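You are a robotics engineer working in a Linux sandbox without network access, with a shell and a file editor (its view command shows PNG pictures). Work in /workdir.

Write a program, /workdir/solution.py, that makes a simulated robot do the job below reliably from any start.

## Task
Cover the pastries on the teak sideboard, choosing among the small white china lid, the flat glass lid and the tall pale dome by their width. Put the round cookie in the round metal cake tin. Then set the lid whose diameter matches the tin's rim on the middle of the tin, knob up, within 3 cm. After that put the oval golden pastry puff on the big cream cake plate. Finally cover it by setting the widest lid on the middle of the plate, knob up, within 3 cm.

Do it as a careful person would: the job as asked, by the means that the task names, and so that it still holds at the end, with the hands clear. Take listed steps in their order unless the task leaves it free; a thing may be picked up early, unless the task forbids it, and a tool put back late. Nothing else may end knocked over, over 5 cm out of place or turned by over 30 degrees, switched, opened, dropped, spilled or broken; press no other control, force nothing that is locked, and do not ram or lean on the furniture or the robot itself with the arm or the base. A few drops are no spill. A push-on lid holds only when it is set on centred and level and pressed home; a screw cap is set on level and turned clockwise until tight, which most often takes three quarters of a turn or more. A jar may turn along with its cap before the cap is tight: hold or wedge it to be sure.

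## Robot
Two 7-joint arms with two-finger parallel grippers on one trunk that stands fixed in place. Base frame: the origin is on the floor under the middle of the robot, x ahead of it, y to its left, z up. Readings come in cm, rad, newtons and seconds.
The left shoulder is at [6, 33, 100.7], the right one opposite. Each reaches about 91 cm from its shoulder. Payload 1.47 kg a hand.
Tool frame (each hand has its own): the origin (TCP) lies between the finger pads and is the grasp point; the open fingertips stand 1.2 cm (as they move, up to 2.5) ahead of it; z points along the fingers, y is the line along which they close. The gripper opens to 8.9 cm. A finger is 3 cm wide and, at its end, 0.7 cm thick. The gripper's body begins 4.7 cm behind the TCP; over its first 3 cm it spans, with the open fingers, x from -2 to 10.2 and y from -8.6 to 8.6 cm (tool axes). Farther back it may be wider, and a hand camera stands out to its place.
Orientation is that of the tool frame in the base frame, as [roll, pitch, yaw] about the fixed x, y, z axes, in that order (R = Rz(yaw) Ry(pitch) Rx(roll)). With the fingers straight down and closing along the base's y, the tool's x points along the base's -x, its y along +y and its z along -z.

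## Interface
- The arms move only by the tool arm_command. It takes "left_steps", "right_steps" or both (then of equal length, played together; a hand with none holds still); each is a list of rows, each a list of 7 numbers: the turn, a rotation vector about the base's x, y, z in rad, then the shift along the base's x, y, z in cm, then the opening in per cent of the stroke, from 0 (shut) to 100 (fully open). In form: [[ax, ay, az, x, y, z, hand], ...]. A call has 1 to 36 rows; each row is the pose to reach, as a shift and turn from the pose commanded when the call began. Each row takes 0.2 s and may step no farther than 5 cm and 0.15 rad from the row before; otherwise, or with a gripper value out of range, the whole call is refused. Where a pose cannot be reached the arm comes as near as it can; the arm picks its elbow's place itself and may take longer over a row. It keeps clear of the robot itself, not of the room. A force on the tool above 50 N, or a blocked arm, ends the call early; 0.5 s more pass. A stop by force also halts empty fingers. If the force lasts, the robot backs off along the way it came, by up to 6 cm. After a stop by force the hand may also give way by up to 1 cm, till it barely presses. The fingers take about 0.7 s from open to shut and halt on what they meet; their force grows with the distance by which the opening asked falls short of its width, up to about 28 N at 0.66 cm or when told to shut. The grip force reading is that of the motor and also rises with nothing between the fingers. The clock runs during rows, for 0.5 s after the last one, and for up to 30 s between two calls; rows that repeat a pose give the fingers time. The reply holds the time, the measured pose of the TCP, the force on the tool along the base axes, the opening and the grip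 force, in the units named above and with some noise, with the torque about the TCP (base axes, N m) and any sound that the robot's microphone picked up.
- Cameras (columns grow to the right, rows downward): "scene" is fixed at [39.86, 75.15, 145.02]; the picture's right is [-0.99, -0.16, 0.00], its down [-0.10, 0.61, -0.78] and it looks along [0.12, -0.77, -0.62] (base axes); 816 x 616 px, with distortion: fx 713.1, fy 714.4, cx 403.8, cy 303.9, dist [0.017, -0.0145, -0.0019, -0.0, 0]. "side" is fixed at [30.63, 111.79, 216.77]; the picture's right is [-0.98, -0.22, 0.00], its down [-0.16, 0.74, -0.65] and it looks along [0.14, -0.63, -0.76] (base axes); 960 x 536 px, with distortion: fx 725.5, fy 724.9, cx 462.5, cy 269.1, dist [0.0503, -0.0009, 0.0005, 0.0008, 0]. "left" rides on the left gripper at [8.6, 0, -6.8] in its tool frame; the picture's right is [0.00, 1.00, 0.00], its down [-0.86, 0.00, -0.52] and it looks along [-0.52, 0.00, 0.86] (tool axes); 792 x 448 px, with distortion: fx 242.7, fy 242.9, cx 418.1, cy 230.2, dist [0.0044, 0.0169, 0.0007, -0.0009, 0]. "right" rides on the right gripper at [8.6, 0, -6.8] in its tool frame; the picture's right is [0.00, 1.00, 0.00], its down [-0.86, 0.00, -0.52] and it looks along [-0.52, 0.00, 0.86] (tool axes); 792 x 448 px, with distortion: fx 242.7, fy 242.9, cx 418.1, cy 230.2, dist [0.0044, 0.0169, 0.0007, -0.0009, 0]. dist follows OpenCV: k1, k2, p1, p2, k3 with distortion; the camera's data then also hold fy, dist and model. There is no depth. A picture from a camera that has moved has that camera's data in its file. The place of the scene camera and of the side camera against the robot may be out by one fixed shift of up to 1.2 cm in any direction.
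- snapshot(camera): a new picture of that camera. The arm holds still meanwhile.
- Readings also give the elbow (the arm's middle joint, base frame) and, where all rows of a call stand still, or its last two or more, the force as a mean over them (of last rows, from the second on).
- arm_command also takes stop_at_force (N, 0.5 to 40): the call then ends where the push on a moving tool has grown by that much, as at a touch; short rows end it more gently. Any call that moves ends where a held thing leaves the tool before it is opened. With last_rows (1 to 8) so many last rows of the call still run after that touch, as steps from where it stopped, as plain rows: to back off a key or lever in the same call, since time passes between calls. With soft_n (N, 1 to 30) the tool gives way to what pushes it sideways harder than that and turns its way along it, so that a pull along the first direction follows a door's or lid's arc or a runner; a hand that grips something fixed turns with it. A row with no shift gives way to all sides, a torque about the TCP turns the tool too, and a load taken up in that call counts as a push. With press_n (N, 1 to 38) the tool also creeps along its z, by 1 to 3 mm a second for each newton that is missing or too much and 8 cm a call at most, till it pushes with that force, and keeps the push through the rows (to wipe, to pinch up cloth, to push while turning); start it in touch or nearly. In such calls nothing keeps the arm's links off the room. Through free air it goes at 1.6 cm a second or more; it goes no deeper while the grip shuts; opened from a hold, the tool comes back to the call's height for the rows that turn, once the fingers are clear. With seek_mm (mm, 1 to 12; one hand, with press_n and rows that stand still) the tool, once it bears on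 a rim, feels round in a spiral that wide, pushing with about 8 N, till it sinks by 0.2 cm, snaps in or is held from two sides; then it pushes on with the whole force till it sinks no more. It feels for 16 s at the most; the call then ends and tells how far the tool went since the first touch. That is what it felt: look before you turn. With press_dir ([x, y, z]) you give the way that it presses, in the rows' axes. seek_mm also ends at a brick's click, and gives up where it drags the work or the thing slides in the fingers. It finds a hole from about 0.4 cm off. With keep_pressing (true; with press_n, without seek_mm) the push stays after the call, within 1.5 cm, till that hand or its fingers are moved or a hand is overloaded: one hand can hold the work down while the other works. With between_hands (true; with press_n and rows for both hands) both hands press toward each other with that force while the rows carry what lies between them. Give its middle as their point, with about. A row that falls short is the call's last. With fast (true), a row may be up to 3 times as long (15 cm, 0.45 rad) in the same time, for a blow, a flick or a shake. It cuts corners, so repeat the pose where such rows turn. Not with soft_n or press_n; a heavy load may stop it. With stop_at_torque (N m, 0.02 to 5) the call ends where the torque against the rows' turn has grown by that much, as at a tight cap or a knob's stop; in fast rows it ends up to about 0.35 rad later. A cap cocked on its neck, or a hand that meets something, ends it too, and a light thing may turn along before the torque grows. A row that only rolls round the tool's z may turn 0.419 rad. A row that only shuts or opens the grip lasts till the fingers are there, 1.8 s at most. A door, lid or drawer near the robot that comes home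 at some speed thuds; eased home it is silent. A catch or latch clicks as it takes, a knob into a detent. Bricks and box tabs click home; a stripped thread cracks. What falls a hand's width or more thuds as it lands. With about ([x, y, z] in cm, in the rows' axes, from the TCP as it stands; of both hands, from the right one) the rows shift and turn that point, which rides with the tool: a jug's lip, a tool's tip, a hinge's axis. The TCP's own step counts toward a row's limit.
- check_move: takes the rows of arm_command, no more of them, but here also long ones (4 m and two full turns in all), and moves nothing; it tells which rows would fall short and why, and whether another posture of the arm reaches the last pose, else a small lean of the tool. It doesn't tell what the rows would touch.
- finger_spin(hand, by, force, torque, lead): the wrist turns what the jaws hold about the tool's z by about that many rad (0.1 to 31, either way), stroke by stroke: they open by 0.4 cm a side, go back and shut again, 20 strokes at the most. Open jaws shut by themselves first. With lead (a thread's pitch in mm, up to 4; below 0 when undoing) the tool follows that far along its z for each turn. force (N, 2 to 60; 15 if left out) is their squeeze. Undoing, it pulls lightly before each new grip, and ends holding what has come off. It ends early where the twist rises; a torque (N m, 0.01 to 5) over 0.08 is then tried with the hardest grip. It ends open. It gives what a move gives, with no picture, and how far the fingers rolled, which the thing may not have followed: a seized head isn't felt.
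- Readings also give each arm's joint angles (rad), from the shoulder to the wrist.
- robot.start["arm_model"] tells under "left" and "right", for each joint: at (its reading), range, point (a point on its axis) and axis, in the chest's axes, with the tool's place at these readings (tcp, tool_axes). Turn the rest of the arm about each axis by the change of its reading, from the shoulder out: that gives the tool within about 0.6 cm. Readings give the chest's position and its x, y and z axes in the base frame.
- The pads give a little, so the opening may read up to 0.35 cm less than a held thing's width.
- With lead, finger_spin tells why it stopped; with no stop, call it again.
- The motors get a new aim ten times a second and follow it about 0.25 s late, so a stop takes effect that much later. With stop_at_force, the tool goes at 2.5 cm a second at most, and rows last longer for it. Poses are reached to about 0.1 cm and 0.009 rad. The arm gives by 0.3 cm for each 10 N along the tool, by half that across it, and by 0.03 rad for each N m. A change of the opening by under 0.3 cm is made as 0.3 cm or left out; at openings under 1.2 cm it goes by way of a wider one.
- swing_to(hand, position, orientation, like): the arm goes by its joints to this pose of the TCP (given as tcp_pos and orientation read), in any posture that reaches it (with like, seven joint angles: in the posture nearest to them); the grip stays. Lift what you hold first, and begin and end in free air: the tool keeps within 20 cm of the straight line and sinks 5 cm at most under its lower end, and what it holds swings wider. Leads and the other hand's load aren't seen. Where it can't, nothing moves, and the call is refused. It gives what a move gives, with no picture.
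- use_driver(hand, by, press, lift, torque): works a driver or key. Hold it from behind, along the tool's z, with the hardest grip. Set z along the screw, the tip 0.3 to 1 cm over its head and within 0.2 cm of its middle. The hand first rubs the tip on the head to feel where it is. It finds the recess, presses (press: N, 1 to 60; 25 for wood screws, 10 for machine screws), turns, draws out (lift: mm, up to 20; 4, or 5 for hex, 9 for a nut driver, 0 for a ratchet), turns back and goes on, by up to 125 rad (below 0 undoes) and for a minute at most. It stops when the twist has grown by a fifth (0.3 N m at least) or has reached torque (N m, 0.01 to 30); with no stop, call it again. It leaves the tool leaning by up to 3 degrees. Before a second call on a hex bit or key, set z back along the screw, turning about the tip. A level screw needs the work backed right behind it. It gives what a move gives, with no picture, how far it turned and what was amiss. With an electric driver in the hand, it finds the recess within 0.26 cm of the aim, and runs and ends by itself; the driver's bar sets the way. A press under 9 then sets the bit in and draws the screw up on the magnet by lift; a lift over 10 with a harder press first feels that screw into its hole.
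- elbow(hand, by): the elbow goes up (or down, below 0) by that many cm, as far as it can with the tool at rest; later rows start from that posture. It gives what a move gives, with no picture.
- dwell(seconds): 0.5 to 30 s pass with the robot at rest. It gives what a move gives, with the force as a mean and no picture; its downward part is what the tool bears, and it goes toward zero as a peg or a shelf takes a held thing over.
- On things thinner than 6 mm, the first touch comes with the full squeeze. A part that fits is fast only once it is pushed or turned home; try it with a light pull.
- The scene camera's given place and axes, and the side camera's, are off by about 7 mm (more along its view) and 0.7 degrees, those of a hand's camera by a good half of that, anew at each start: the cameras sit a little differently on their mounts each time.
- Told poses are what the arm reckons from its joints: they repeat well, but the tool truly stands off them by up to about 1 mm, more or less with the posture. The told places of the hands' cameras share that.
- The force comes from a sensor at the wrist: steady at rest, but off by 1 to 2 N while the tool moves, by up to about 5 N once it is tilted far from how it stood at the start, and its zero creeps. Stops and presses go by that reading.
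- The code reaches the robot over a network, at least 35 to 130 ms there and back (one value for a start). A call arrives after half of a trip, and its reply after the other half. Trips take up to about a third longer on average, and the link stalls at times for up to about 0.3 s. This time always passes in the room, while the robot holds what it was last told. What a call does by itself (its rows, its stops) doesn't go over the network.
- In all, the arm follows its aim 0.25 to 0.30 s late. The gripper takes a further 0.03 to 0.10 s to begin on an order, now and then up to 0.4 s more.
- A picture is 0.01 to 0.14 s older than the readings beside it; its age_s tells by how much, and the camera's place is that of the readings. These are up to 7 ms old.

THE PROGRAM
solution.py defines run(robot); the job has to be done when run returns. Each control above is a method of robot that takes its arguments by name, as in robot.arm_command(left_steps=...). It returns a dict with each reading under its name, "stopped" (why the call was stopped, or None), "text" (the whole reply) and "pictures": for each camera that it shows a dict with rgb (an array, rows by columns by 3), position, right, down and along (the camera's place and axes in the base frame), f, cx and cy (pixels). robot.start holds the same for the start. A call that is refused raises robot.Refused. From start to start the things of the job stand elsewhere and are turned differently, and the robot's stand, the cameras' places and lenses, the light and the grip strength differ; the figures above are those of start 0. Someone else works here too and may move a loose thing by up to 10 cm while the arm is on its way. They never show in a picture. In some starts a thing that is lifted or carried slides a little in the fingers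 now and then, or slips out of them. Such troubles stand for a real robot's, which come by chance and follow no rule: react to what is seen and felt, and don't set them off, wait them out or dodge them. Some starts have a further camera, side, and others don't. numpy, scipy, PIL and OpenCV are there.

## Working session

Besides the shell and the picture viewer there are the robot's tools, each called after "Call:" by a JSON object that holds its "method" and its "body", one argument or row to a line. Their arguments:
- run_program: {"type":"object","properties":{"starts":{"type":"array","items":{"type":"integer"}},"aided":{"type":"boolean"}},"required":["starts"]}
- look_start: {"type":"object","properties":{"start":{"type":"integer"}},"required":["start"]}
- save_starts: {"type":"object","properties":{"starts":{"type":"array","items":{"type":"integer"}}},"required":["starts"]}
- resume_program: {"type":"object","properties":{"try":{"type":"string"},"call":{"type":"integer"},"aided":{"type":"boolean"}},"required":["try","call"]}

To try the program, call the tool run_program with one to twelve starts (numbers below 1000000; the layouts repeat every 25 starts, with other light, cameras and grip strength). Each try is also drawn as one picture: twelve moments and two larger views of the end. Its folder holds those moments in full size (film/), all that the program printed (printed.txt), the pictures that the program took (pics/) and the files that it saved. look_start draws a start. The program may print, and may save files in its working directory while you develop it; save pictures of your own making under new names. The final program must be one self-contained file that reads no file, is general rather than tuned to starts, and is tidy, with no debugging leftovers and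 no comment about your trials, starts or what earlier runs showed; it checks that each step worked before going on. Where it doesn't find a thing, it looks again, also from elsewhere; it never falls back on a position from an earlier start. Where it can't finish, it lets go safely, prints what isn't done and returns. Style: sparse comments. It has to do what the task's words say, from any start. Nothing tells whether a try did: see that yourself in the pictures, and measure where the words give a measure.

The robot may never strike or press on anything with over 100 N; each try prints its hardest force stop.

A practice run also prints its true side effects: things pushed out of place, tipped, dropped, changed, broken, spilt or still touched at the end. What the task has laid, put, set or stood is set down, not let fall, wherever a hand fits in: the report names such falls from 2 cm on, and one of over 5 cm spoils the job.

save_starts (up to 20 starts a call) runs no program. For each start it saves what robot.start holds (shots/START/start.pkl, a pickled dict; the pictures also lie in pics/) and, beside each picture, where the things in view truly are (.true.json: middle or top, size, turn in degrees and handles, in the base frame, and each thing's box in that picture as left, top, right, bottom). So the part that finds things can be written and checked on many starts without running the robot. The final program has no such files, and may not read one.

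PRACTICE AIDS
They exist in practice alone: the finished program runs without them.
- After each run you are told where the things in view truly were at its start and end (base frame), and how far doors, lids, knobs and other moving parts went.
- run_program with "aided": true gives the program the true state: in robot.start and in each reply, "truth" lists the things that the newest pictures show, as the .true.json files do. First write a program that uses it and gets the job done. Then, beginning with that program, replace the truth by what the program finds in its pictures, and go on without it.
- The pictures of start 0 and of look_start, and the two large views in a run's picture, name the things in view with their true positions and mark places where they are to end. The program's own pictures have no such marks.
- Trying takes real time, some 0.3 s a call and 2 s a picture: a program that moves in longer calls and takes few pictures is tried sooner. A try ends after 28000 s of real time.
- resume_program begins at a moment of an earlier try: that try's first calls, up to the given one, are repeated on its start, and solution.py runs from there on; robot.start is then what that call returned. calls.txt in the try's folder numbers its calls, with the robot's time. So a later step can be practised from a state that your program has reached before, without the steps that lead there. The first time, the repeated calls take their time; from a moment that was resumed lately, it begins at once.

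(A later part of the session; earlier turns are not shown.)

```bash
cd /workdir; cat src/b_view.py src/c_motion.py
```

```text
def ramp(value, low, high):
    return np.clip((value - low) / (high - low), 0, 1)


def white_balance(picture):
    """Gains that take a camera's colour cast off the room's plain surfaces, leaving the warm light."""
    pixels = np.array(picture["rgb"][::4, ::4], float).reshape(-1, 3)
    level = pixels.max(1)
    plain = pixels[(level > 70) & (level < 235) & (pixels.min(1) > 0.62 * level)]
    return np.float32([1.02, 1, 0.93] / np.median(plain / plain[:, 1:2], axis=0) if len(plain) > 500 else [1, 1, 1])


def surfaces(colour):
    """How much each pixel looks like each kind of surface, from 0 to 1."""
    red, green, blue = cv2.split(colour)
    level = np.maximum(np.maximum(red, green), blue) + 8
    reddish, yellowish = (red - green) / level, (green - blue) / level
    plain = ramp(np.abs(reddish + yellowish), 0.46, 0.32) * ramp(np.abs(reddish), 0.22, 0.12)
    return {"golden": ramp(yellowish - reddish, -0.08, 0) * ramp(reddish + yellowish, 0.38, 0.48) * ramp(green, 12, 26),
            "wood": ramp(reddish, 0.14, 0.26) * ramp(yellowish - reddish, 0.1, 0) * ramp(yellowish, 0, 0.1),
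            "pink": ramp(reddish, 0.35, 0.55) * ramp(yellowish, -0.05, -0.15) * ramp(red, 40, 70),
            "blue": ramp(reddish + yellowish, -0.25, -0.4) * ramp(reddish, -0.05, -0.15) * ramp(blue, 30, 50),
            "black": ramp(level, 90, 50),
            "pale": plain * ramp(green, 70, 130),
            "grey": plain * ramp(green, 18, 36) * (1 - 0.7 * ramp(green, 140, 190))}


def across(edges, spread, count):
    """Points [probe, offset, xyz] on both sides of straight edges."""
    start, end, way_out = np.reshape(edges, (-1, 3, 1, 1, 3)).swapaxes(0, 1)
    offsets = spread * np.array([[-1], [-2.5], [1], [2.5]])
    return (start + np.linspace(0, 1, count)[:, None, None] * (end - start) + offsets * way_out).reshape(-1, 4, 3)


def outline(rings, states, eye, offsets, count):
    """Points [state, probe, offset, xyz] across the silhouette of a thing. A state is place, yaw, lean and scale."""
    turn = tipping(states[:, 4:6]) @ Rotation.from_euler("z", states[:, 3:4]).as_matrix()
    x, y, z = np.einsum("nab,na->bn", turn, eye - states[:, :3])[..., None, None]
    angles = np.arange(count)[:, None] * 2 * np.pi / count
    cos, sin, rings = np.cos(angles), np.sin(angles), np.array(rings, float)
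    slope = ((rings[:, 0] - x) * cos - y * sin + rings[:, 1]) / np.maximum(z - rings[:, 2], 0.5)
    shift, radius, height = np.moveaxis(rings[slope.argmax(-1)], -1, 0)[..., None]
    radius = radius * states[:, 6, None, None] + offsets
    local = bundle(shift + radius * cos, radius * sin, height).reshape(len(states), -1, 3)
    return (states[:, None, :3] + local @ turn.swapaxes(1, 2)).reshape(*radius.shape, 3)


class View:
    """One picture, freed of its distortion. What cannot be seen in it is NaN, and counts neither for nor against a match."""

    def __init__(self, picture, gains):
        lens = np.array([[picture["f"], 0, picture["cx"]], [0, picture.get("fy", picture["f"]), picture["cy"]], [0, 0, 1]])
        rgb, dist = np.array(picture["rgb"], np.float32) * gains, np.array(picture.get("dist", np.zeros(5)), float)
        straight = cv2.initUndistortRectifyMap(lens, dist, None, lens, rgb.shape[1::-1], cv2.CV_32FC1)
        colour = cv2.remap(cv2.GaussianBlur(rgb, (0, 0), 0.7), *straight, cv2.INTER_LINEAR, borderValue=(np.nan,) * 3)
        self.eye, self.focal = np.array(picture["position"], float), picture["f"]
        self.matrix = lens @ [picture[axis] for axis in ("right", "down", "along")]
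        self.kinds, self.shades = surfaces(colour), colour[..., ::2] + 10

    def blank(self, middles, radii):
        height, width = self.shades.shape[:2]
        rows, columns = np.mgrid[2:height:4, 2:width:4]
        rays = (bundle(columns, rows, 1) @ np.linalg.inv(self.matrix).T).astype(np.float32)
        rays /= np.linalg.norm(rays, axis=-1, keepdims=True)
        middles = (middles - self.eye).astype(np.float32)
        tangents = (middles ** 2).sum(1) - radii ** 2
        blocked = (rays @ middles[tangents > 4].T > np.sqrt(tangents[tangents > 4])).any(-1)
        self.shades[cv2.resize(blocked.astype(np.uint8), (width, height), interpolation=cv2.INTER_NEAREST) > 0] = np.nan

    def pixels(self, points):
        image = (points - self.eye) @ self.matrix.T
        return np.clip(image[..., :2] / np.maximum(image[..., 2:], 0.1), -9999, 9999).astype(np.float32)

    def layer(self, kind, rivals=()):
        """What is needed to match one kind of surface, without the things that could be mistaken for it."""
        layer = np.dstack([self.shades, self.kinds[kind], self.kinds["wood"] * (1 - self.kinds[kind])])
        for thing in rivals:
            rim = self.pixels(outline(thing.rings, thing.state()[None], self.eye, np.array([0.4]), 24)[0, :, 0])
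            cv2.fillConvexPoly(layer, cv2.convexHull(rim.astype(np.int32)), (np.nan,) * 4)
        return layer

    def probe(self, layer, points):
        """For points [trial, probe, offset] across edges: the contrast, the kind and wood inside, and the kind outside."""
        pixels = self.pixels(points.reshape(len(points), -1, 3))
        values = cv2.remap(layer, pixels, None, cv2.INTER_LINEAR, borderValue=(np.nan,) * 4)
        inner, outer = np.moveaxis(values.reshape(*points.shape[:2], 2, -1, 4), (2, 4), (0, 1))
        level = np.maximum(inner[:2], outer[:2])
        step = np.abs(inner[:2] - outer[:2]) / np.maximum(level[..., :1], level[..., -1:])
        return step.max(0), inner[2], inner[3], outer[2]

    def match(self, layer, points):
        """From 1 where the kind of surface ends at these edges, to below 0 where bare wood shows instead."""
        contrast, own, wood, _ = self.probe(layer, points)
        return np.nan_to_num(ramp(contrast, 0.1, 0.6) * own - 0.7 * wood).mean((1, 2))

    def likeness(self, layer, thing, states, slack=0):
        """How well the thing is seen in each state; with a slack of some cm the match is rough and quick."""
        pixel = np.linalg.norm(states[:, :3].mean(0) - self.eye) / self.focal

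        def points(rings, count):
            spread = np.array([slack]) if slack else max(1.5 * pixel, 0.085 + 0.015 * rings[0][1]) * np.array([1, 2.5])
            return outline(rings, states, self.eye, np.r_[-spread, spread], count // 3 if slack else count)

        rim = self.match(layer, points(thing.rings, 48))
        if not thing.knob:
            return rim
        contrast, own, _, around = self.probe(layer, points([(0, thing.knob[0], thing.pinch[2])], 24))
        if thing.colour == "grey":      # the knob on the glass is dark; the others show only faintly
            return 0.6 * rim + 0.4 * np.nan_to_num(ramp(contrast, 0.1, 0.6) * around - own).mean((1, 2))
        return 0.85 * rim + 0.4 * np.nan_to_num(ramp(contrast, 0.02, 0.1) * own * around).mean((1, 2))


class Body:
    """The robot's readings, and moves that keep clear of the room."""

    def __init__(self, robot):
        self.robot, self.reading = robot, robot.start
        self.arms = {hand: Arm(robot.start, hand) for hand in HANDS}
        self.asked = {hand: min(self.gap(hand), STROKE) for hand in HANDS}
        self.things = known_things()
        self.room, self.hand = None, "left"

    def gap(self, hand):
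        return self.reading[hand + "_finger_gap"]

    def squeeze(self, hand):
        return self.reading[hand + "_finger_force"]

    def joints(self, hand):
        return np.array(self.reading[hand + "_joint angles"])

    def bearing(self, hand, point):
        """Direction of a point from the shoulder: the heading at which the wrist is in mid range."""
        x, y = point[:2] - self.arms[hand].points[0, :2]
        return np.arctan2(y, x)

    def pose(self, hand):
        """The measured pose, its heading counted the way round that the wrist is wound."""
        tcp, (roll, pitch, yaw) = np.array(self.reading[hand + "_tcp_pos"]), self.reading[hand + "_orientation"]
        wound = self.bearing(hand, tcp) + self.arms[hand].side * self.joints(hand)[6]
        return np.array([*tcp, wrap(roll - np.pi), -pitch, wound + wrap(yaw - wound)])

    def bulk(self, hand):
        middles, radii = self.arms[hand].spheres(self.arms[hand].forward(self.joints(hand)[None]), self.gap(hand))
        return middles[0], radii

    def solids(self, but=None):
        parts = [part for thing in self.things if thing.at is not None and thing is not but for part in thing.solids()]
        return np.r_[self.room.furniture, np.reshape(parts, (-1, 8))]

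    def parked(self, hand):
        """Solids that stand for an arm when it is parked."""
        x, y, _ = HOMES[hand]
        return np.array([[x, y, 126, 0, 0, 16, 8, 0], [5, 1.1 * y, 118, 0, 0, 24, 14, 0]])

    def send(self, hand, rows, **guard):
        openings = np.full(len(rows), 100 * np.clip(self.asked[hand] / STROKE, 0, 1))
        self.reading = self.robot.arm_command(**{hand + "_steps": np.c_[rows, openings].tolist()}, **guard)
        return self.reading["stopped"]

    def set_gap(self, hand, gap):
        self.asked[hand] = float(gap)
        self.send(hand, np.zeros((1, 6)))

    def move(self, hand, keys, stride=3.5, **guard):
        """Go through the key poses; gives the reason if the arm stopped early."""
        here = self.pose(hand)
        poses = between(np.vstack([here, keys]), stride, 0.13)
        most = 36 if np.ptp(poses[:, 5]) < 2 else 22     # rows a call, which must turn by less than half a circle
        for part in np.array_split(poses, -(-len(poses) // most)):
            turns = Rotation.from_matrix(tool_axes(part) @ tool_axes(here).T).as_rotvec()
            stopped = self.send(hand, np.c_[turns, part[:, :3] - here[:3]], **guard)
            here = self.pose(hand)
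            if stopped:
                return stopped
            if np.abs((here - part[-1]) * [1, 1, 1, 10, 10, 10]).max() > 0.8:
                return "the arm fell short"
        return None

    def nearest(self, hand, way):
        return np.linalg.norm(way - self.pose(hand), axis=1).argmin()

    def go(self, hand, keys):
        """Move through free air; if the arm is stopped, it goes back a little the way it came."""
        way = np.vstack([self.pose(hand), between(np.vstack([self.pose(hand), keys]), 3.5, 0.13)])
        stopped = self.move(hand, keys)
        if stopped:
            self.move(hand, way[self.nearest(hand, way)::-1][:4])
            raise Stuck(stopped)

    def strain(self, hand, keys, gap, solids, lead_in=False, margin=0):
        """Cost of leading the hand through key poses [path, key, pose]: closeness to solids and lack of reach.

        The shoulder's dead point is avoided too, since the elbow may leave it to either side.
        """
        arm, keys = self.arms[hand], np.concatenate([np.tile(self.pose(hand), (len(keys), 1, 1)), keys], 1)
        skip = between(keys[:, :2], 9, 0.5).shape[1] - 1 if lead_in else 0
        frames, misses = arm.follow(self.joints(hand), between(keys, 9, 0.5))
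        middles, radii = arm.spheres([part[:, skip:] for part in frames], np.reshape(gap, (-1, 1)))
        clear = np.stack([(outside(*gaps) - radii.astype(np.float32)).min(-1) for gaps in self.room.gaps(middles, solids)], -1)
        close = np.maximum(0, 3.5 - clear) ** 2
        spare = arm.reach - np.linalg.norm(frames[2][:, skip:, 5] - arm.points[0], axis=-1).max(1)
        axes = np.moveaxis(frames[3], 2, 0)
        dead = np.sqrt(np.abs(1 - (axes[0] * axes[2]).sum(-1) ** 2) + (axes[1] * axes[3]).sum(-1) ** 2).min(1)
        return (close.max(1).sum(1) + 2 * close.mean(1).sum(1) + 200 * np.maximum(0, margin - clear.min((1, 2)))
                + 600 * np.maximum(0, 0.5 - dead) ** 2 + 10 * np.maximum(0, 1.5 - spare) ** 2
                + 400 * np.maximum(0, misses[:, skip:].max(1) - 0.1) + 3 * misses.max(1))

    def travel(self, hand, goal, but=None):
        """Take the empty hand to a pose by the clearest way with two turning points."""
        here, (middles, radii) = self.pose(hand), self.bulk(other(hand))
        keep = radii > 1.9
        solids = np.r_[self.solids(but), np.c_[middles, 0 * middles[:, :2], radii + 1, radii + 1, 0 * radii][keep][::2]]

        def keys(trials):
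            shares = np.array([[1 / 3], [2 / 3]])
            vias = here + shares * (goal - here) + trials.reshape(-1, 2, 6)
            vias[..., 2] = np.maximum(vias[..., 2], TOP + 10)
            return np.concatenate([vias, np.tile(goal, (len(trials), 1, 1))], 1)

        def cost(trials):
            legs = np.diff(keys(trials), axis=1, prepend=np.tile(here, (len(trials), 1, 1)))
            rows = np.maximum(np.linalg.norm(legs[..., :3], axis=-1) / 3.5, np.linalg.norm(legs[..., 3:], axis=-1) / 0.13)
            return self.strain(hand, keys(trials), self.gap(hand), solids) + 0.3 * rows.sum(1)

        reach = np.tile([14, 14, 12, 0.1, 0.5, 0.6], 2)
        best, value = search(cost, -reach, reach, usual=0, size=64)
        if value > 2 * HOPELESS:
            raise Stuck(f"no clear way for the {hand} hand")
        self.go(hand, keys(best[None])[0])

    def park(self, hand):
        """Draw a hand back beside its shoulder, out of the other's way."""
        home, here = HOMES[hand], self.pose(hand)
        if np.linalg.norm(here[:3] - home) < 12:
            return

        def cost(trials):
            effort = np.linalg.norm(trials[:, :3] - home, axis=1) + 3 * np.abs(trials[:, 3:] - here[3:]).sum(1)
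            return self.strain(hand, trials[:, None], self.gap(hand), self.solids(), lead_in=True) + effort

        self.travel(hand, search(cost, [*home - 6, 0, -0.2, -2.8], [*home + 6, 0, 0.5, 2.8], size=48)[0])

    def take_up(self, hand):
        self.park(other(hand))
        self.hand = hand

    def watch(self, point, height):
        """Bring a hand camera to look down on a point from about this height, its picture lying along the sideboard."""
        def cost(hand, trials):
            tool, solids = tool_axes(trials), np.r_[self.solids(), self.parked(other(hand))]
            ray = point - eye_of(trials)
            aim = (ray * (tool @ [-0.28, 0, 0.96])).sum(1) / np.linalg.norm(ray, axis=1)
            view = 600 * (1 - aim) + 25 * (ray[:, :2] ** 2).sum(1) / height ** 2 + 0.2 * (ray[:, 2] + height) ** 2
            return (self.strain(hand, trials[:, None], self.gap(hand), solids, lead_in=True) + view
                    + 12 * (trials[:, 5] - self.room.heading) ** 2)

        low, high = [*point + [-35, -25, height - 22], 0, 0, -2.5], [*point + [5, 25, height], 0, 0.9, 2.5]
        plans = {hand: search(lambda trials: cost(hand, trials), low, high, size=64, rounds=6) for hand in HANDS}
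        hand = min(HANDS, key=lambda hand: plans[hand][1] + 25 * (hand != self.hand))
        self.take_up(hand)
        self.travel(hand, plans[hand][0])


def other(hand):
    return HANDS[hand == "left"]
```

```bash
cd /workdir; cat src/c_sight.py; cat fq.sh; cat upmap3.py
```

```text
class Sight(Body):
    """Finds the room and the things in it."""

    def __init__(self, robot):
        super().__init__(robot)
        self.cameras = [camera for camera in robot.start["pictures"] if camera not in HANDS]
        self.gains = {camera: white_balance(picture) for camera, picture in robot.start["pictures"].items()}
        self.errors = {camera: np.zeros(3) for camera in self.gains}
        self.trust, self.held = dict.fromkeys(HANDS, 0.4), None

    def view(self, camera, picture=None):
        view = View(picture or self.robot.snapshot(camera=camera)["pictures"][camera], self.gains[camera])
        if camera in HANDS:
            if self.trust[camera] < 0.85 and not self.held:
                self.align_with_fingers(camera, view)
            view.eye += tool_axes(self.pose(camera)) @ self.errors[camera]
        else:
            view.eye += self.errors[camera]
        for hand in HANDS:
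            middles, radii = self.bulk(hand)
            view.blank(middles, radii + (0.1 if hand == camera else 1))
        return view

    def align_with_fingers(self, hand, view):
        """Learn how a hand's camera sits on its mount from where it sees the fingers."""
        pose, gap, layer = self.pose(hand), self.gap(hand), view.layer("black")
        finger = across(FINGER, 0.075, 5) + [0, gap / 2, fingertip(gap)]
        points = np.r_[finger, finger * [1, -1, 1]]

        def cost(errors):
            return 0.02 * (errors ** 2).sum(1) - view.match(layer, (points - errors[:, None, None]) @ tool_axes(pose).T + pose[:3])

        error, value = search(cost, [-1.3] * 3, [1.3] * 3, size=192, rounds=7)
        if -value > self.trust[hand]:
            self.errors[hand], self.trust[hand] = error, -value

    def align_with_things(self, camera, view):
        """Learn the error of a fixed camera from the things that a hand's camera has placed."""
        layers = {thing: view.layer(thing.colour) for thing in self.things if thing.at is not None}

        def cost(errors, slack):
            shifts = np.c_[errors, np.zeros((len(errors), 4))]
            return -sum(view.likeness(layer, thing, thing.state() - shifts, slack) for thing, layer in layers.items())

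        rough, _ = search(lambda errors: cost(errors, 0.9), [-3.5] * 3, [3.5] * 3)
        self.errors[camera], _ = search(lambda errors: cost(errors, 0), rough - 1.5, rough + 1.5, size=64, rounds=5)
        view.eye += self.errors[camera]

    def find_room(self, views):
        """Match the furniture's edges; a trial gives the sideboard's middle, and its heading in degrees."""
        layers = [(view, view.layer(kind), edges) for view in views for kind, edges in LANDMARKS.items()]

        def cost(trials, spread, count):
            turns = Rotation.from_euler("z", -trials[:, 2:], degrees=True).as_matrix()[:, None]
            middles = bundle(trials[:, 0], trials[:, 1], TOP)[:, None, None]
            return -sum(len(edges) * view.match(layer, (across(edges, spread, count) - MIDDLE) @ turns + middles)
                        for view, layer, edges in layers)

        def refined(trial, spread):
            reach = spread * np.array([6, 9, 7])
            return search(lambda trials: cost(trials, spread, 10), trial - reach, trial + reach, trial)

        if self.room:
            rough = [np.array([*self.room.to_base(MIDDLE)[:2], np.degrees(self.room.heading)])]
        else:
            grid = np.mgrid[35:90:3.0, -55:56:5, -66:67:4].reshape(3, -1).T
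            rough = peaks(grid, cost(grid, 2.5, 4), 10, [7, 7, 7])
        best, _ = min((refined(trial, 1) for trial in rough), key=lambda fit: fit[1])
        best, _ = refined(best, 0.3)
        heading = np.radians(best[2])
        self.room = Room(*best[:2] - Rotation.from_euler("z", heading).apply(MIDDLE)[:2], heading)

    def resting(self, thing, trials):
        """The states in which the thing comes to rest at these places: level, or leaning on another thing.

        The heights and leans of the trials are corrections, which count only where it may lie askew.
        """
        rests, radius = np.zeros((len(trials), 7)), thing.radius
        for under in self.things:
            if (thing.pinch and not under.lost and under not in (thing, self.held and self.held.thing)
                    and under.radius > max(4, 0.8 * radius) and (thing.at is None or under.at[2] < thing.at[2] + 0.5)):
                x, y = (under.at[:2] - trials[:, :2]).T
                away, rise = np.hypot(x, y) + 1e-6, under.seat(thing)[2] - TOP
                hollow = thing.height > 3
                pivot = (away ** 2 + radius ** 2 - under.radius ** 2) / (2 * away) if hollow else away - under.radius
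                slope = np.where(pivot < 0, 0, np.minimum(rise / (radius + np.abs(pivot)), 0.8))
                height, angle = np.where(pivot < 0, rise, radius * slope), np.arcsin(slope)
                higher = (pivot < (0.9 * radius if thing.knob else 0)) & (height > rests[:, 2])
                rests[higher] = bundle(0, 0, height, 0, angle * y / away, -angle * x / away, 0)[higher]
        states = trials + rests + [0, 0, TOP, 0, 0, 0, 0]
        level = (np.hypot(rests[:, 4], rests[:, 5]) == 0) & (not thing.tumbled())
        states[level] -= trials[level] * [0, 0, 1, 0, 1, 1, 0]
        states[:, 2] = np.maximum(states[:, 2], TOP + radius * np.sin(np.hypot(states[:, 4], states[:, 5])))
        return states

    def guesses(self, thing):
        """Trials spread over the sideboard, or round the thing's last place."""
        yaws = np.arange(4 if thing.oval else 1) * np.pi / 4
        depth, along, yaw = (part.ravel() for part in np.meshgrid(np.arange(2, 46), np.arange(88), yaws))
        trials = np.c_[self.room.to_base(bundle(depth, along, 0)), bundle(yaw, 0, 0, 1)]
        return trials if thing.lost else trials[np.linalg.norm(trials[:, :2] - thing.at[:2], axis=1) < 12]

    def fit(self, thing, views, measure=False):
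        """The state in which the thing is seen best, how well, and how well it is seen at its last place."""
        alike = [thing.colour] if thing.colour == "golden" or thing.tumbled() else ["grey", "pale"]
        rivals = [item for item in self.things if item is not thing and not item.lost and not item.floor
                  and (item.colour in alike or self.held and item is self.held.thing)]
        layers = [view.layer(thing.colour, rivals) for view in views]

        def cost(trials, slack=0):
            states = self.resting(thing, trials)
            seen = np.array([view.likeness(layer, thing, states, slack) for view, layer in zip(views, layers)])
            walls = self.room.gaps(states[:, :3] + [0, 0, thing.height], self.room.furniture[:2])
            buried = sum((upright < 0) * np.maximum(0, thing.radius - 2.5 - level) for level, upright in walls)
            return ((trials * [0, 0, 0.1, 0, 1, 1, 0]) ** 2).sum(1) + 0.1 * buried - (seen * np.abs(seen)).sum(0)

        def refined(trial):
            leaning = self.resting(thing, trial[None] + [0, 0, 0, 0, 0.01, 0, 0])[0, 4:6].any()
            reach = np.array([1.5, 1.5, 2 * leaning, 0.5 * thing.oval, 0.2 * leaning, 0.2 * leaning, 0.08 * measure])
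            return search(cost, trial - reach, trial + reach, trial, size=8 * np.count_nonzero(reach) ** 2 + 16, rounds=6)

        fits, before, doubt = [], 0, np.array([0.35, 0.35, 0, 0, 0, 0, 0])
        if thing.at is not None:
            last = thing.state() * [1, 1, 0, 1, 0, 0, 1]
            last[4:6] = 0 if thing.lost else thing.lean - self.resting(thing, last[None])[0, 4:6]
            fits, before = [refined(last)], search(cost, last - doubt, last + doubt, size=16, rounds=1)[1]
            if thing.lost and thing.tumbled():
                reach = np.array([10, 10, 1, 0, 0.4, 0.4, 0])
                fits.append(refined(search(lambda trials: cost(trials, 0.7), last - reach, last + reach, size=768)[0]))
        if thing.lost or fits[0][1] > -0.3 * len(views):
            trials = self.guesses(thing)
            if len(trials):
                fits += map(refined, peaks(trials, cost(trials, 0.45 + 0.05 * thing.radius), 4, [2.5, 2.5]))
        best, value = min(fits, key=lambda fit: fit[1])
        return self.resting(thing, best[None])[0], *np.sqrt(np.maximum(0, [-value, -before]))

    def find(self, thing, views, measure=False):
        """Update where the thing lies, and if asked its width; False if it is not seen."""
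        state, clearness, _ = self.fit(thing, views, measure)
        if clearness > SEEN:
            thing.settle(state)
            if measure:
                thing.width = 2 * thing.rings[0][1] * state[6]
        return clearness > SEEN

    def screened(self, thing, eyes):
        """Whether a tall thing stands between this one and each eye."""
        rays = np.linspace(eyes, thing.at + [0, 0, thing.height], 40, axis=-2)
        tall = [item.solids()[0] for item in self.things if item is not thing and item.at is not None and item.height > 3]
        return np.any([outside(*gaps).min(-1) < 0.8 for gaps in self.room.gaps(rays, np.reshape(tall, (-1, 8)))], 0)

    def look_again(self, thing, view):
        thing.lost = not (self.find(thing, [view]) or self.screened(thing, view.eye))

    def check(self, thing, views):
        """Update the place of a thing that may be half hidden, but only if it is seen better elsewhere; gives its shift."""
        (state, clearness, before), place = self.fit(thing, views), thing.at
        least, lead = (0.2, 0.1) if len(views) > 1 and thing.colour == "grey" else (0.45, 0.2)
        if clearness > max(least, before + lead):
            thing.settle(state)
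        return np.linalg.norm(thing.at - place)

    def check_others(self, thing, views):
        """Check all other things that lie in the open; gives the largest shift."""
        known, shifts = [item for item in self.things if not item.lost], [0]
        for item in known:
            hidden = any(cover.at[2] + cover.height > item.at[2] + item.height
                         and np.linalg.norm((cover.at - item.at)[:2]) < cover.radius - 2 for cover in known)
            if item is not thing and not hidden:
                shifts.append(self.check(item, views))
        return max(shifts)

    def views(self):
        return [self.view(camera) for camera in (self.hand, *self.cameras)]

    def seek(self, thing, measure=False):
        """Look for a thing over the whole sideboard, from one place after another."""
        thing.lost = True
        stations = [] if thing.at is None else [np.append(self.room.from_base(thing.at)[:2], TOP)]
        for station in stations + [MIDDLE + shift for shift in ([0, 0, 0], [0, -20, 0], [0, 25, 0], [12, -5, 0])]:
            try:
                self.watch(self.room.to_base(station), 34)
            except Stuck:
                continue
            if self.find(thing, self.views(), measure):
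                return True
        return False

    def survey(self):
        """Find the room and the things in the first pictures, then measure them from above."""
        first = {camera: self.view(camera, picture) for camera, picture in self.robot.start["pictures"].items()}
        self.find_room(first.values())
        for thing in reversed(self.things):
            self.find(thing, first.values())
        middle = np.mean([thing.at for thing in self.things if thing.floor and not thing.lost] or [self.room.to_base(MIDDLE)], 0)
        self.hand = min(HANDS, key=lambda hand: np.linalg.norm(middle - self.arms[hand].points[0]))
        self.watch(self.room.to_base(MIDDLE), 38)
        above = self.view(self.hand)
        missing = [thing for thing in reversed(self.things) if not self.find(thing, [above], measure=True)]
        for camera in self.cameras:
            self.align_with_things(camera, first[camera])
        self.find_room([above, *first.values()])
        for thing in missing:
            self.seek(thing, measure=True)
#!/bin/bash
export OMP_NUM_THREADS=1 OPENBLAS_NUM_THREADS=1
cd /workdir; python fake.py -q "$@" $(seq 0 12) > /tmp/f1.txt 2>&1 & python fake.py -q "$@" $(seq 13 24) > /tmp/f2.txt 2>&1; wait; cat /tmp/f1.txt /tmp/f2.txt | paste - - | sed 's/  */ /g; s/\t//; s/glass lid/gl/g; s/cookie/ck/g; s/[(),'"'"']/ /g; s/  */ /g'
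import sys,time,numpy as np
from fake import *
np.set_printoptions(precision=1,suppress=True,linewidth=200)
n=int(sys.argv[1]); M=module('a_model','b_view','c_motion','c_sight','d_job'); r=Fake(n,M); J=M['Job']
J.view=lambda *a:None; J.fit=lambda self,t,*a:(r.true[t.name].state(),1,1); J.find_room=lambda self,v:setattr(self,'room',r.room); J.align_with_things=lambda *a:None
j=J(r); r.job=j; j.survey(); ck,puff,tin=j.things[:3]
h=j.hand
US=eval(sys.argv[2])
print('v\\u',*[f'{u:22.1f}' for u in US])
for v in eval(sys.argv[3]):
    row=[]
    for u in US:
        ck.at=j.room.to_base([u,v,83])
        if any(np.linalg.norm((ck.at-o.at)[:2])<o.radius+2.7 for o in j.things[1:]): row.append(' '*21+'.'); continue
        solids=np.r_[j.solids(ck),j.parked(M['other'](h))]; easy=j.bearing(h,ck.at)
        def keys(tr):
            p=M['grip_pose'](ck,ck.at,0,tr[:,1],tr[:,0],4.9,0); return np.stack([p+7*M['UP'],p],1)
        b,c=M['search'](lambda tr:j.strain(h,keys(tr),6.5,solids,True)+300*np.abs(tr[:,1]),[easy-3,-.6],[easy+3,.6],size=96,rounds=6)
        K=np.concatenate([j.pose(h)[None,None],keys(b[None])],1); arm=j.arms[h]; skip=M['between'](K[:,:2],9,.5).shape[1]-1
        fr,miss=arm.follow(j.joints(h),M['between'](K,9,.5)); mid,rad=arm.spheres([f[:,skip:] for f in fr],np.array([[6.5]]))
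        cl=[(M['outside'](*gp)-rad).min() for gp in j.room.gaps(mid,solids)]
        row.append('t%3d %3d h%4d s%-2d%4.1f'%(np.degrees(b[1]),min(999,c-300*abs(b[1])),np.degrees(b[0]),np.argmin(cl),min(cl))+('m' if miss[0,skip:].max()>.1 else ' '))
    print('%3d'%v,*row,flush=True)
```

```bash
cd /workdir; ls -lt runs | head -30; ls shots | tr '\n' ' '; cat fake.py | head -150
```

```text
total 968
drwxr-xr-x 4 agent agent 4096 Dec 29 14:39 093_start6110
drwxr-xr-x 4 agent agent 4096 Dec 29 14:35 092_start14
drwxr-xr-x 4 agent agent 4096 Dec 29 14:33 092_start3
drwxr-xr-x 4 agent agent 4096 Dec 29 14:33 092_start1
drwxr-xr-x 4 agent agent 4096 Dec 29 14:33 092_start6
drwxr-xr-x 4 agent agent 4096 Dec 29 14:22 091_start6120
drwxr-xr-x 4 agent agent 4096 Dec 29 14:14 090_start6120
drwxr-xr-x 4 agent agent 4096 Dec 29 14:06 089_start6120
drwxr-xr-x 4 agent agent 4096 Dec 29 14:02 088_start6120
drwxr-xr-x 4 agent agent 4096 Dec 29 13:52 087_start6120
drwxr-xr-x 4 agent agent 4096 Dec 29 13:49 086_start6120
drwxr-xr-x 4 agent agent 4096 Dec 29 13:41 085_start6120
drwxr-xr-x 4 agent agent 4096 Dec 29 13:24 084_start6110
drwxr-xr-x 4 agent agent 4096 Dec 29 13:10 083_start6110
drwxr-xr-x 4 agent agent 4096 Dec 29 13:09 083_start6108
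drwxr-xr-x 4 agent agent 4096 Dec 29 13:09 083_start6115
drwxr-xr-x 4 agent agent 4096 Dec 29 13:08 083_start6120
drwxr-xr-x 4 agent agent 4096 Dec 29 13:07 083_start6117
drwxr-xr-x 4 agent agent 4096 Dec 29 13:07 083_start6122
drwxr-xr-x 4 agent agent 4096 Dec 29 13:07 083_start6112
drwxr-xr-x 4 agent agent 4096 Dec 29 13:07 083_start6106
drwxr-xr-x 4 agent agent 4096 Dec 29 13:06 083_start6103
drwxr-xr-x 4 agent agent 4096 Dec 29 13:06 083_start6101
drwxr-xr-x 4 agent agent 4096 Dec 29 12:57 082_start5035
drwxr-xr-x 4 agent agent 4096 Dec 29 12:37 081_start5035
drwxr-xr-x 4 agent agent 4096 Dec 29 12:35 080_start5035
drwxr-xr-x 3 agent agent 4096 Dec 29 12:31 079_start5035
drwxr-xr-x 3 agent agent 4096 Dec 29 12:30 078_start5035
drwxr-xr-x 4 agent agent 4096 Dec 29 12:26 077_start5035
0 1 10 11 110 12 13 135 14 15 16 160 17 18 185 19 2 20 2010 21 210 22 23 235 24 25 260 285 3 310 335 35 360 385 4 410 435 44 460 485 5 50 510 535 560 585 6 60 600 601 602 603 604 605 606 607 608 609 610 611 612 613 614 615 616 617 618 619 7 8 9 """Kinematic stand-in for the simulator: fake.py [-m SEED] [-q] starts..."""
import sys,time,copy,os,io,contextlib,re,numpy as np
from lib_dev import load
from data import module,true_room,TRUE,base
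from scipy.spatial.transform import Rotation as Rot
K={}; exec(open('/workdir/parts/kin0.py').read(),K)
class Fake:
    class Refused(Exception): pass
    def __init__(s,n,M):
        s.M=M; st,th=load(n); s.start=dict(st); s.room=M['Room'](*true_room(th)); s.true={}
        S=dict(zip(TRUE,[None,None,(59,0),(63,25),(79,1),(72.7,-19),(52,42)]))
        for t in M['known_things']():
            if S[t.name]: t.at=s.room.to_base([S[t.name][0]-45.5,S[t.name][1]+30.7,83])
            else: t.at=np.r_[th[TRUE[t.name]]['centre'][:2],83]; t.yaw=np.radians(th[TRUE[t.name]]['yaw'])
            s.true[t.name]=t
        s.k={h:K['Kin'](st,h) for h in('left','right')}; s.q={h:np.array(st[h+'_joint angles']) for h in s.k}; s.g={h:8.88 for h in s.k}; s.held={h:None for h in s.k}; s.t=0
        s.arms={h:M['Arm'](st,h) for h in s.k}; s.worst={}; s.job=None
    def low(s,k,v,*tag):
        if v<s.worst.get(k,(99,))[0]: s.worst[k]=(round(float(v),1),*tag)
    def read(s,stop=None):
        r={'time':s.t,'stopped':stop}
        for h in s.k:
            p,R,_,_=s.k[h].fk(s.q[h]); r[h+'_tcp_pos']=p[0].tolist(); r[h+'_orientation']=Rot.from_matrix(R[0]).as_euler('xyz').tolist(); r[h+'_joint angles']=s.q[h].tolist(); r[h+'_finger_gap']=round(s.g[h],2); r[h+'_finger_force']=8*bool(s.held[h])
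        return r
    def arm_command(s,left_steps=None,right_steps=None,stop_at_force=None,press_n=None,press_dir=None):
        h='left' if left_steps else 'right'; rows=np.array(left_steps or right_steps); k=s.k[h]; p0,R0=[a[0] for a in k.fk(s.q[h])[:2]]; M=s.M; stop=None
        assert len(rows)<=36; prev=np.zeros(7); j=s.job
        for row in rows:
            assert np.linalg.norm(row[3:6]-prev[3:6])<=5 and (Rot.from_rotvec(row[:3])*Rot.from_rotvec(prev[:3]).inv()).magnitude()<=.15,(row,prev)
            if press_n: s.drag.at=s.drag.at+(row-prev)[3:6]*[1,1,0]
            s.t+=max(.2,np.linalg.norm(row[3:6]-prev[3:6])/2.5 if stop_at_force else 0); prev=row
            s.q[h]=k.ik(p0+row[3:6],Rot.from_rotvec(row[:3]).as_matrix()@R0,s.q[h],6)[0][0]; p,R=[a[0] for a in k.fk(s.q[h])[:2]]
            g=row[6]/100*8.88; tip=p+R[:,2]*M['fingertip'](s.g[h]); hd=np.arctan2(R[1,0],R[0,0])
            if s.held[h] and g>s.g[h]+.01: s.held[h]=None
            if not s.held[h]:
                if g<s.g[h]-.2:
                    for t in s.true.values():
                        if t.pinch and np.linalg.norm(t.at+[0,0,t.pinch[2]]-p)<3 and g<t.span(hd): s.held[h]=(t,R.T@(t.at+[0,0,t.pinch[2]]-p),t.yaw-hd); g=t.span(hd); s.R0=R; s.at0=t.at
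                s.g[h]=g
            else:
                t,o,y=s.held[h]; t.at=p+R@o-[0,0,t.pinch[2]]; t.yaw=hd+y; s.low('brink',s.room.from_base(t.at)[0],t.name)
                if t.knob and not stop_at_force:
                    a=np.arange(48)*np.pi/24; turn=R@s.R0.T; rim=p+R@o+(np.c_[t.radius*np.cos(a),t.radius*np.sin(a),0*a]-[0,0,t.pinch[2]])@turn.T
                    for u in s.true.values():
                        for x,y,z,_,_,hh,rr,_ in (u.solids() if u is not t else []):
                            d=np.hypot(rim[:,0]-x,rim[:,1]-y)-rr
                            if np.linalg.norm(t.at-s.at0)>2.5:
                                s.low('over',np.where(d<0,rim[:,2]-z-hh,9).min(),t.name,u.name); s.low('side',np.where(rim[:,2]<z+hh,d,9).min(),t.name,u.name)
                    if t.height<3:
                        pts=np.r_[rim+turn@[0,0,.6],p+R@o+(np.c_[5.3*np.cos(a),5.3*np.sin(a),0*a+1.2]-[0,0,t.pinch[2]])@turn.T]; s.low('roof',np.where(s.room.from_base(pts)[:,0]>37.0,87.5-pts[:,2],9).min())
                if stop_at_force and t.at[2]<{'cookie':83.3,'glass lid':89}.get(t.name,84.1): stop='touch'
            if stop_at_force and tip[2]-1.5*abs(R[2,0])<83: stop='touch'
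            if stop_at_force and s.g[h]<.1:
                for t in s.true.values():
                    if np.linalg.norm((t.at-tip)[:2])<t.radius+1 and tip[2]-1.5*abs(R[2,0])<t.at[2]+t.height: stop='touch'; s.drag=t
            mid,rad=s.arms[h].spheres(s.arms[h].forward(s.q[h][None]),s.g[h]); cl=[(M['outside'](*gp)-rad).min() for gp in s.room.gaps(mid,s.room.furniture)]
            s.low('furn',min(cl),int(np.argmin(cl)),'b%d'%np.argmin((M['outside'](*list(s.room.gaps(mid,s.room.furniture))[int(np.argmin(cl))])-rad)),getattr(s,'target','-'),'t%.0f'%s.t,'held'*bool(s.held[h]))
            for t in s.true.values():
                if t is not s.true.get(getattr(s,'target',None)): s.low('thing',min((M['outside'](*gp)-rad).min() for gp in s.room.gaps(mid,np.array(t.solids()))),t.name)
            o=M['other'](h); m2,r2=s.arms[o].spheres(s.arms[o].forward(s.q[o][None]),s.g[o]); D=np.linalg.norm(mid[0][:,None]-m2[0],axis=2)-rad[:,None]-r2; s.low('arm',D.min(),h,'b%d/%d'%np.unravel_index(D.argmin(),D.shape),'t%.0f'%s.t,getattr(s,'target','-'))
            if stop: break
        s.t+=.6; return s.read(stop)
    def shove(s,name,rng):
        t=s.true[name]
        for _ in range(200):
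            a=rng.uniform(0,7); d=rng.uniform(5,10)*np.array([np.cos(a),np.sin(a),0]); ok=True
            for f in np.linspace(.2,1,5):
                q=t.at+f*d; u,v,_=s.room.from_base(q)
                ok&=1.5+t.radius*.7<u<(52 if t.knob and t.height<3 else 46 if t.height<3 else 38.5)-t.radius and v>t.radius and all(np.linalg.norm((q-o.at)[:2])>t.radius+o.radius+.3 for o in s.true.values() if o is not t)
            if ok: t.at=t.at+d; t.yaw+=rng.uniform(-.3,.3); return f"shove {name} to {s.room.from_base(t.at)[:2].round(1)}"
if __name__=='__main__':
    A=sys.argv[1:]; seed=int(A.pop(A.index('-m')+1)) if '-m' in A else None
    for n in [int(a) for a in A if a[0]!='-']:
        M=module('a_model','b_view','c_motion','c_sight','d_job'); M['time']=time; exec(open('/workdir/src/aided_tail.py').read(),M); r=Fake(n,M); J=M['Job']; rng=np.random.default_rng([n,seed or 0]); shoved=set()
        J.view=lambda *a:None; J.fit=lambda self,t,*a:(r.true[t.name].state(),1,1 if t.at is not None and np.linalg.norm(t.at-r.true[t.name].at)<.5 else 0)
        J.find_room=lambda self,v:setattr(self,'room',r.room); J.align_with_things=lambda *a:None
        ap=J.approach
        def approach(self,g):
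            if seed is not None and g.thing.name not in shoved: shoved.add(g.thing.name); print('PLAN',r.shove(g.thing.name,rng))
            return ap(self,g)
        J.approach=approach; br=J.try_once
        def once(self,t,*a): r.target=t.name; return br(self,t,*a)
        J.try_once=once; do=J.draw_out
        def draw(self,t,g): print('PLAN DRAW'); return do(self,t,g)
        cl=J.clearing
        def clearing(self,t): g=cl(self,t); print(f'PLAN CLEAR {t.name} {np.linalg.norm(g-t.at):.0f}'); return g
        J.clearing=clearing
        J.draw_out=draw
        j=J(r); r.job=j; t0=time.process_time(); o=io.StringIO()
        try:
            with contextlib.redirect_stdout(o): j.do()
        except M["Stuck"] as e: o.write(f'STUCK {e}\n')
        L=[re.sub(r' cpu .*|aside \[.*?\] |PLAN ','',l) for l in o.getvalue().splitlines()]
        print(f'== {n} t={r.t:.0f} cpu={time.process_time()-t0:.0f}',*(f"{k}{v}" for k,v in r.worst.items()))
        if '-q' in A:
            print('     ',*(l.replace('CHOSE ','')+' |' for l in L if l[:4] in('CHOS','DRAW','STUC','Tryi','CLEA')))
        else: print('\n'.join(L))
```

Call:
{"method": "look_start", "body": {
  "start": 10
}}

```text
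time: 0.0
left_tcp_pos: [46.27, -0.56, 111.25]
left_orientation: [-3.142, 0.0, -3.142]
left_force: [0.0, 0.0, 0.0]
left_ft_torque: [0.0, 0.0, 0.0]
left_finger_gap: 8.89
left_finger_force: 0.1
left_joint angles: [0.559, 0.185, 0.159, 1.4, -0.028, 1.56, -2.428]
left_elbow: [14.4, 26.8, 128.6]
right_tcp_pos: [36.73, -38.13, 110.78]
right_orientation: [-3.142, 0.0, -3.142]
right_force: [0.0, 0.0, 0.0]
right_ft_torque: [0.0, 0.0, 0.0]
right_finger_gap: 8.89
right_finger_force: 0.0
right_joint angles: [-0.949, -0.672, 0.511, 2.128, 0.311, 1.618, 2.621]
right_elbow: [-0.42, -19.61, 126.48]
chest position: [-0.0, 0.0, 100.69]
chest axes: [[1.0, 0.0002, 0.0], [-0.0002, 1.0, 0.0], [0.0, 0.0, 1.0]]
pictures: runs/094_start10/pics/000_scene.png, runs/094_start10/pics/000_right.png, runs/094_start10/pics/000_left.png, runs/094_start10/pics/000_side.png
```

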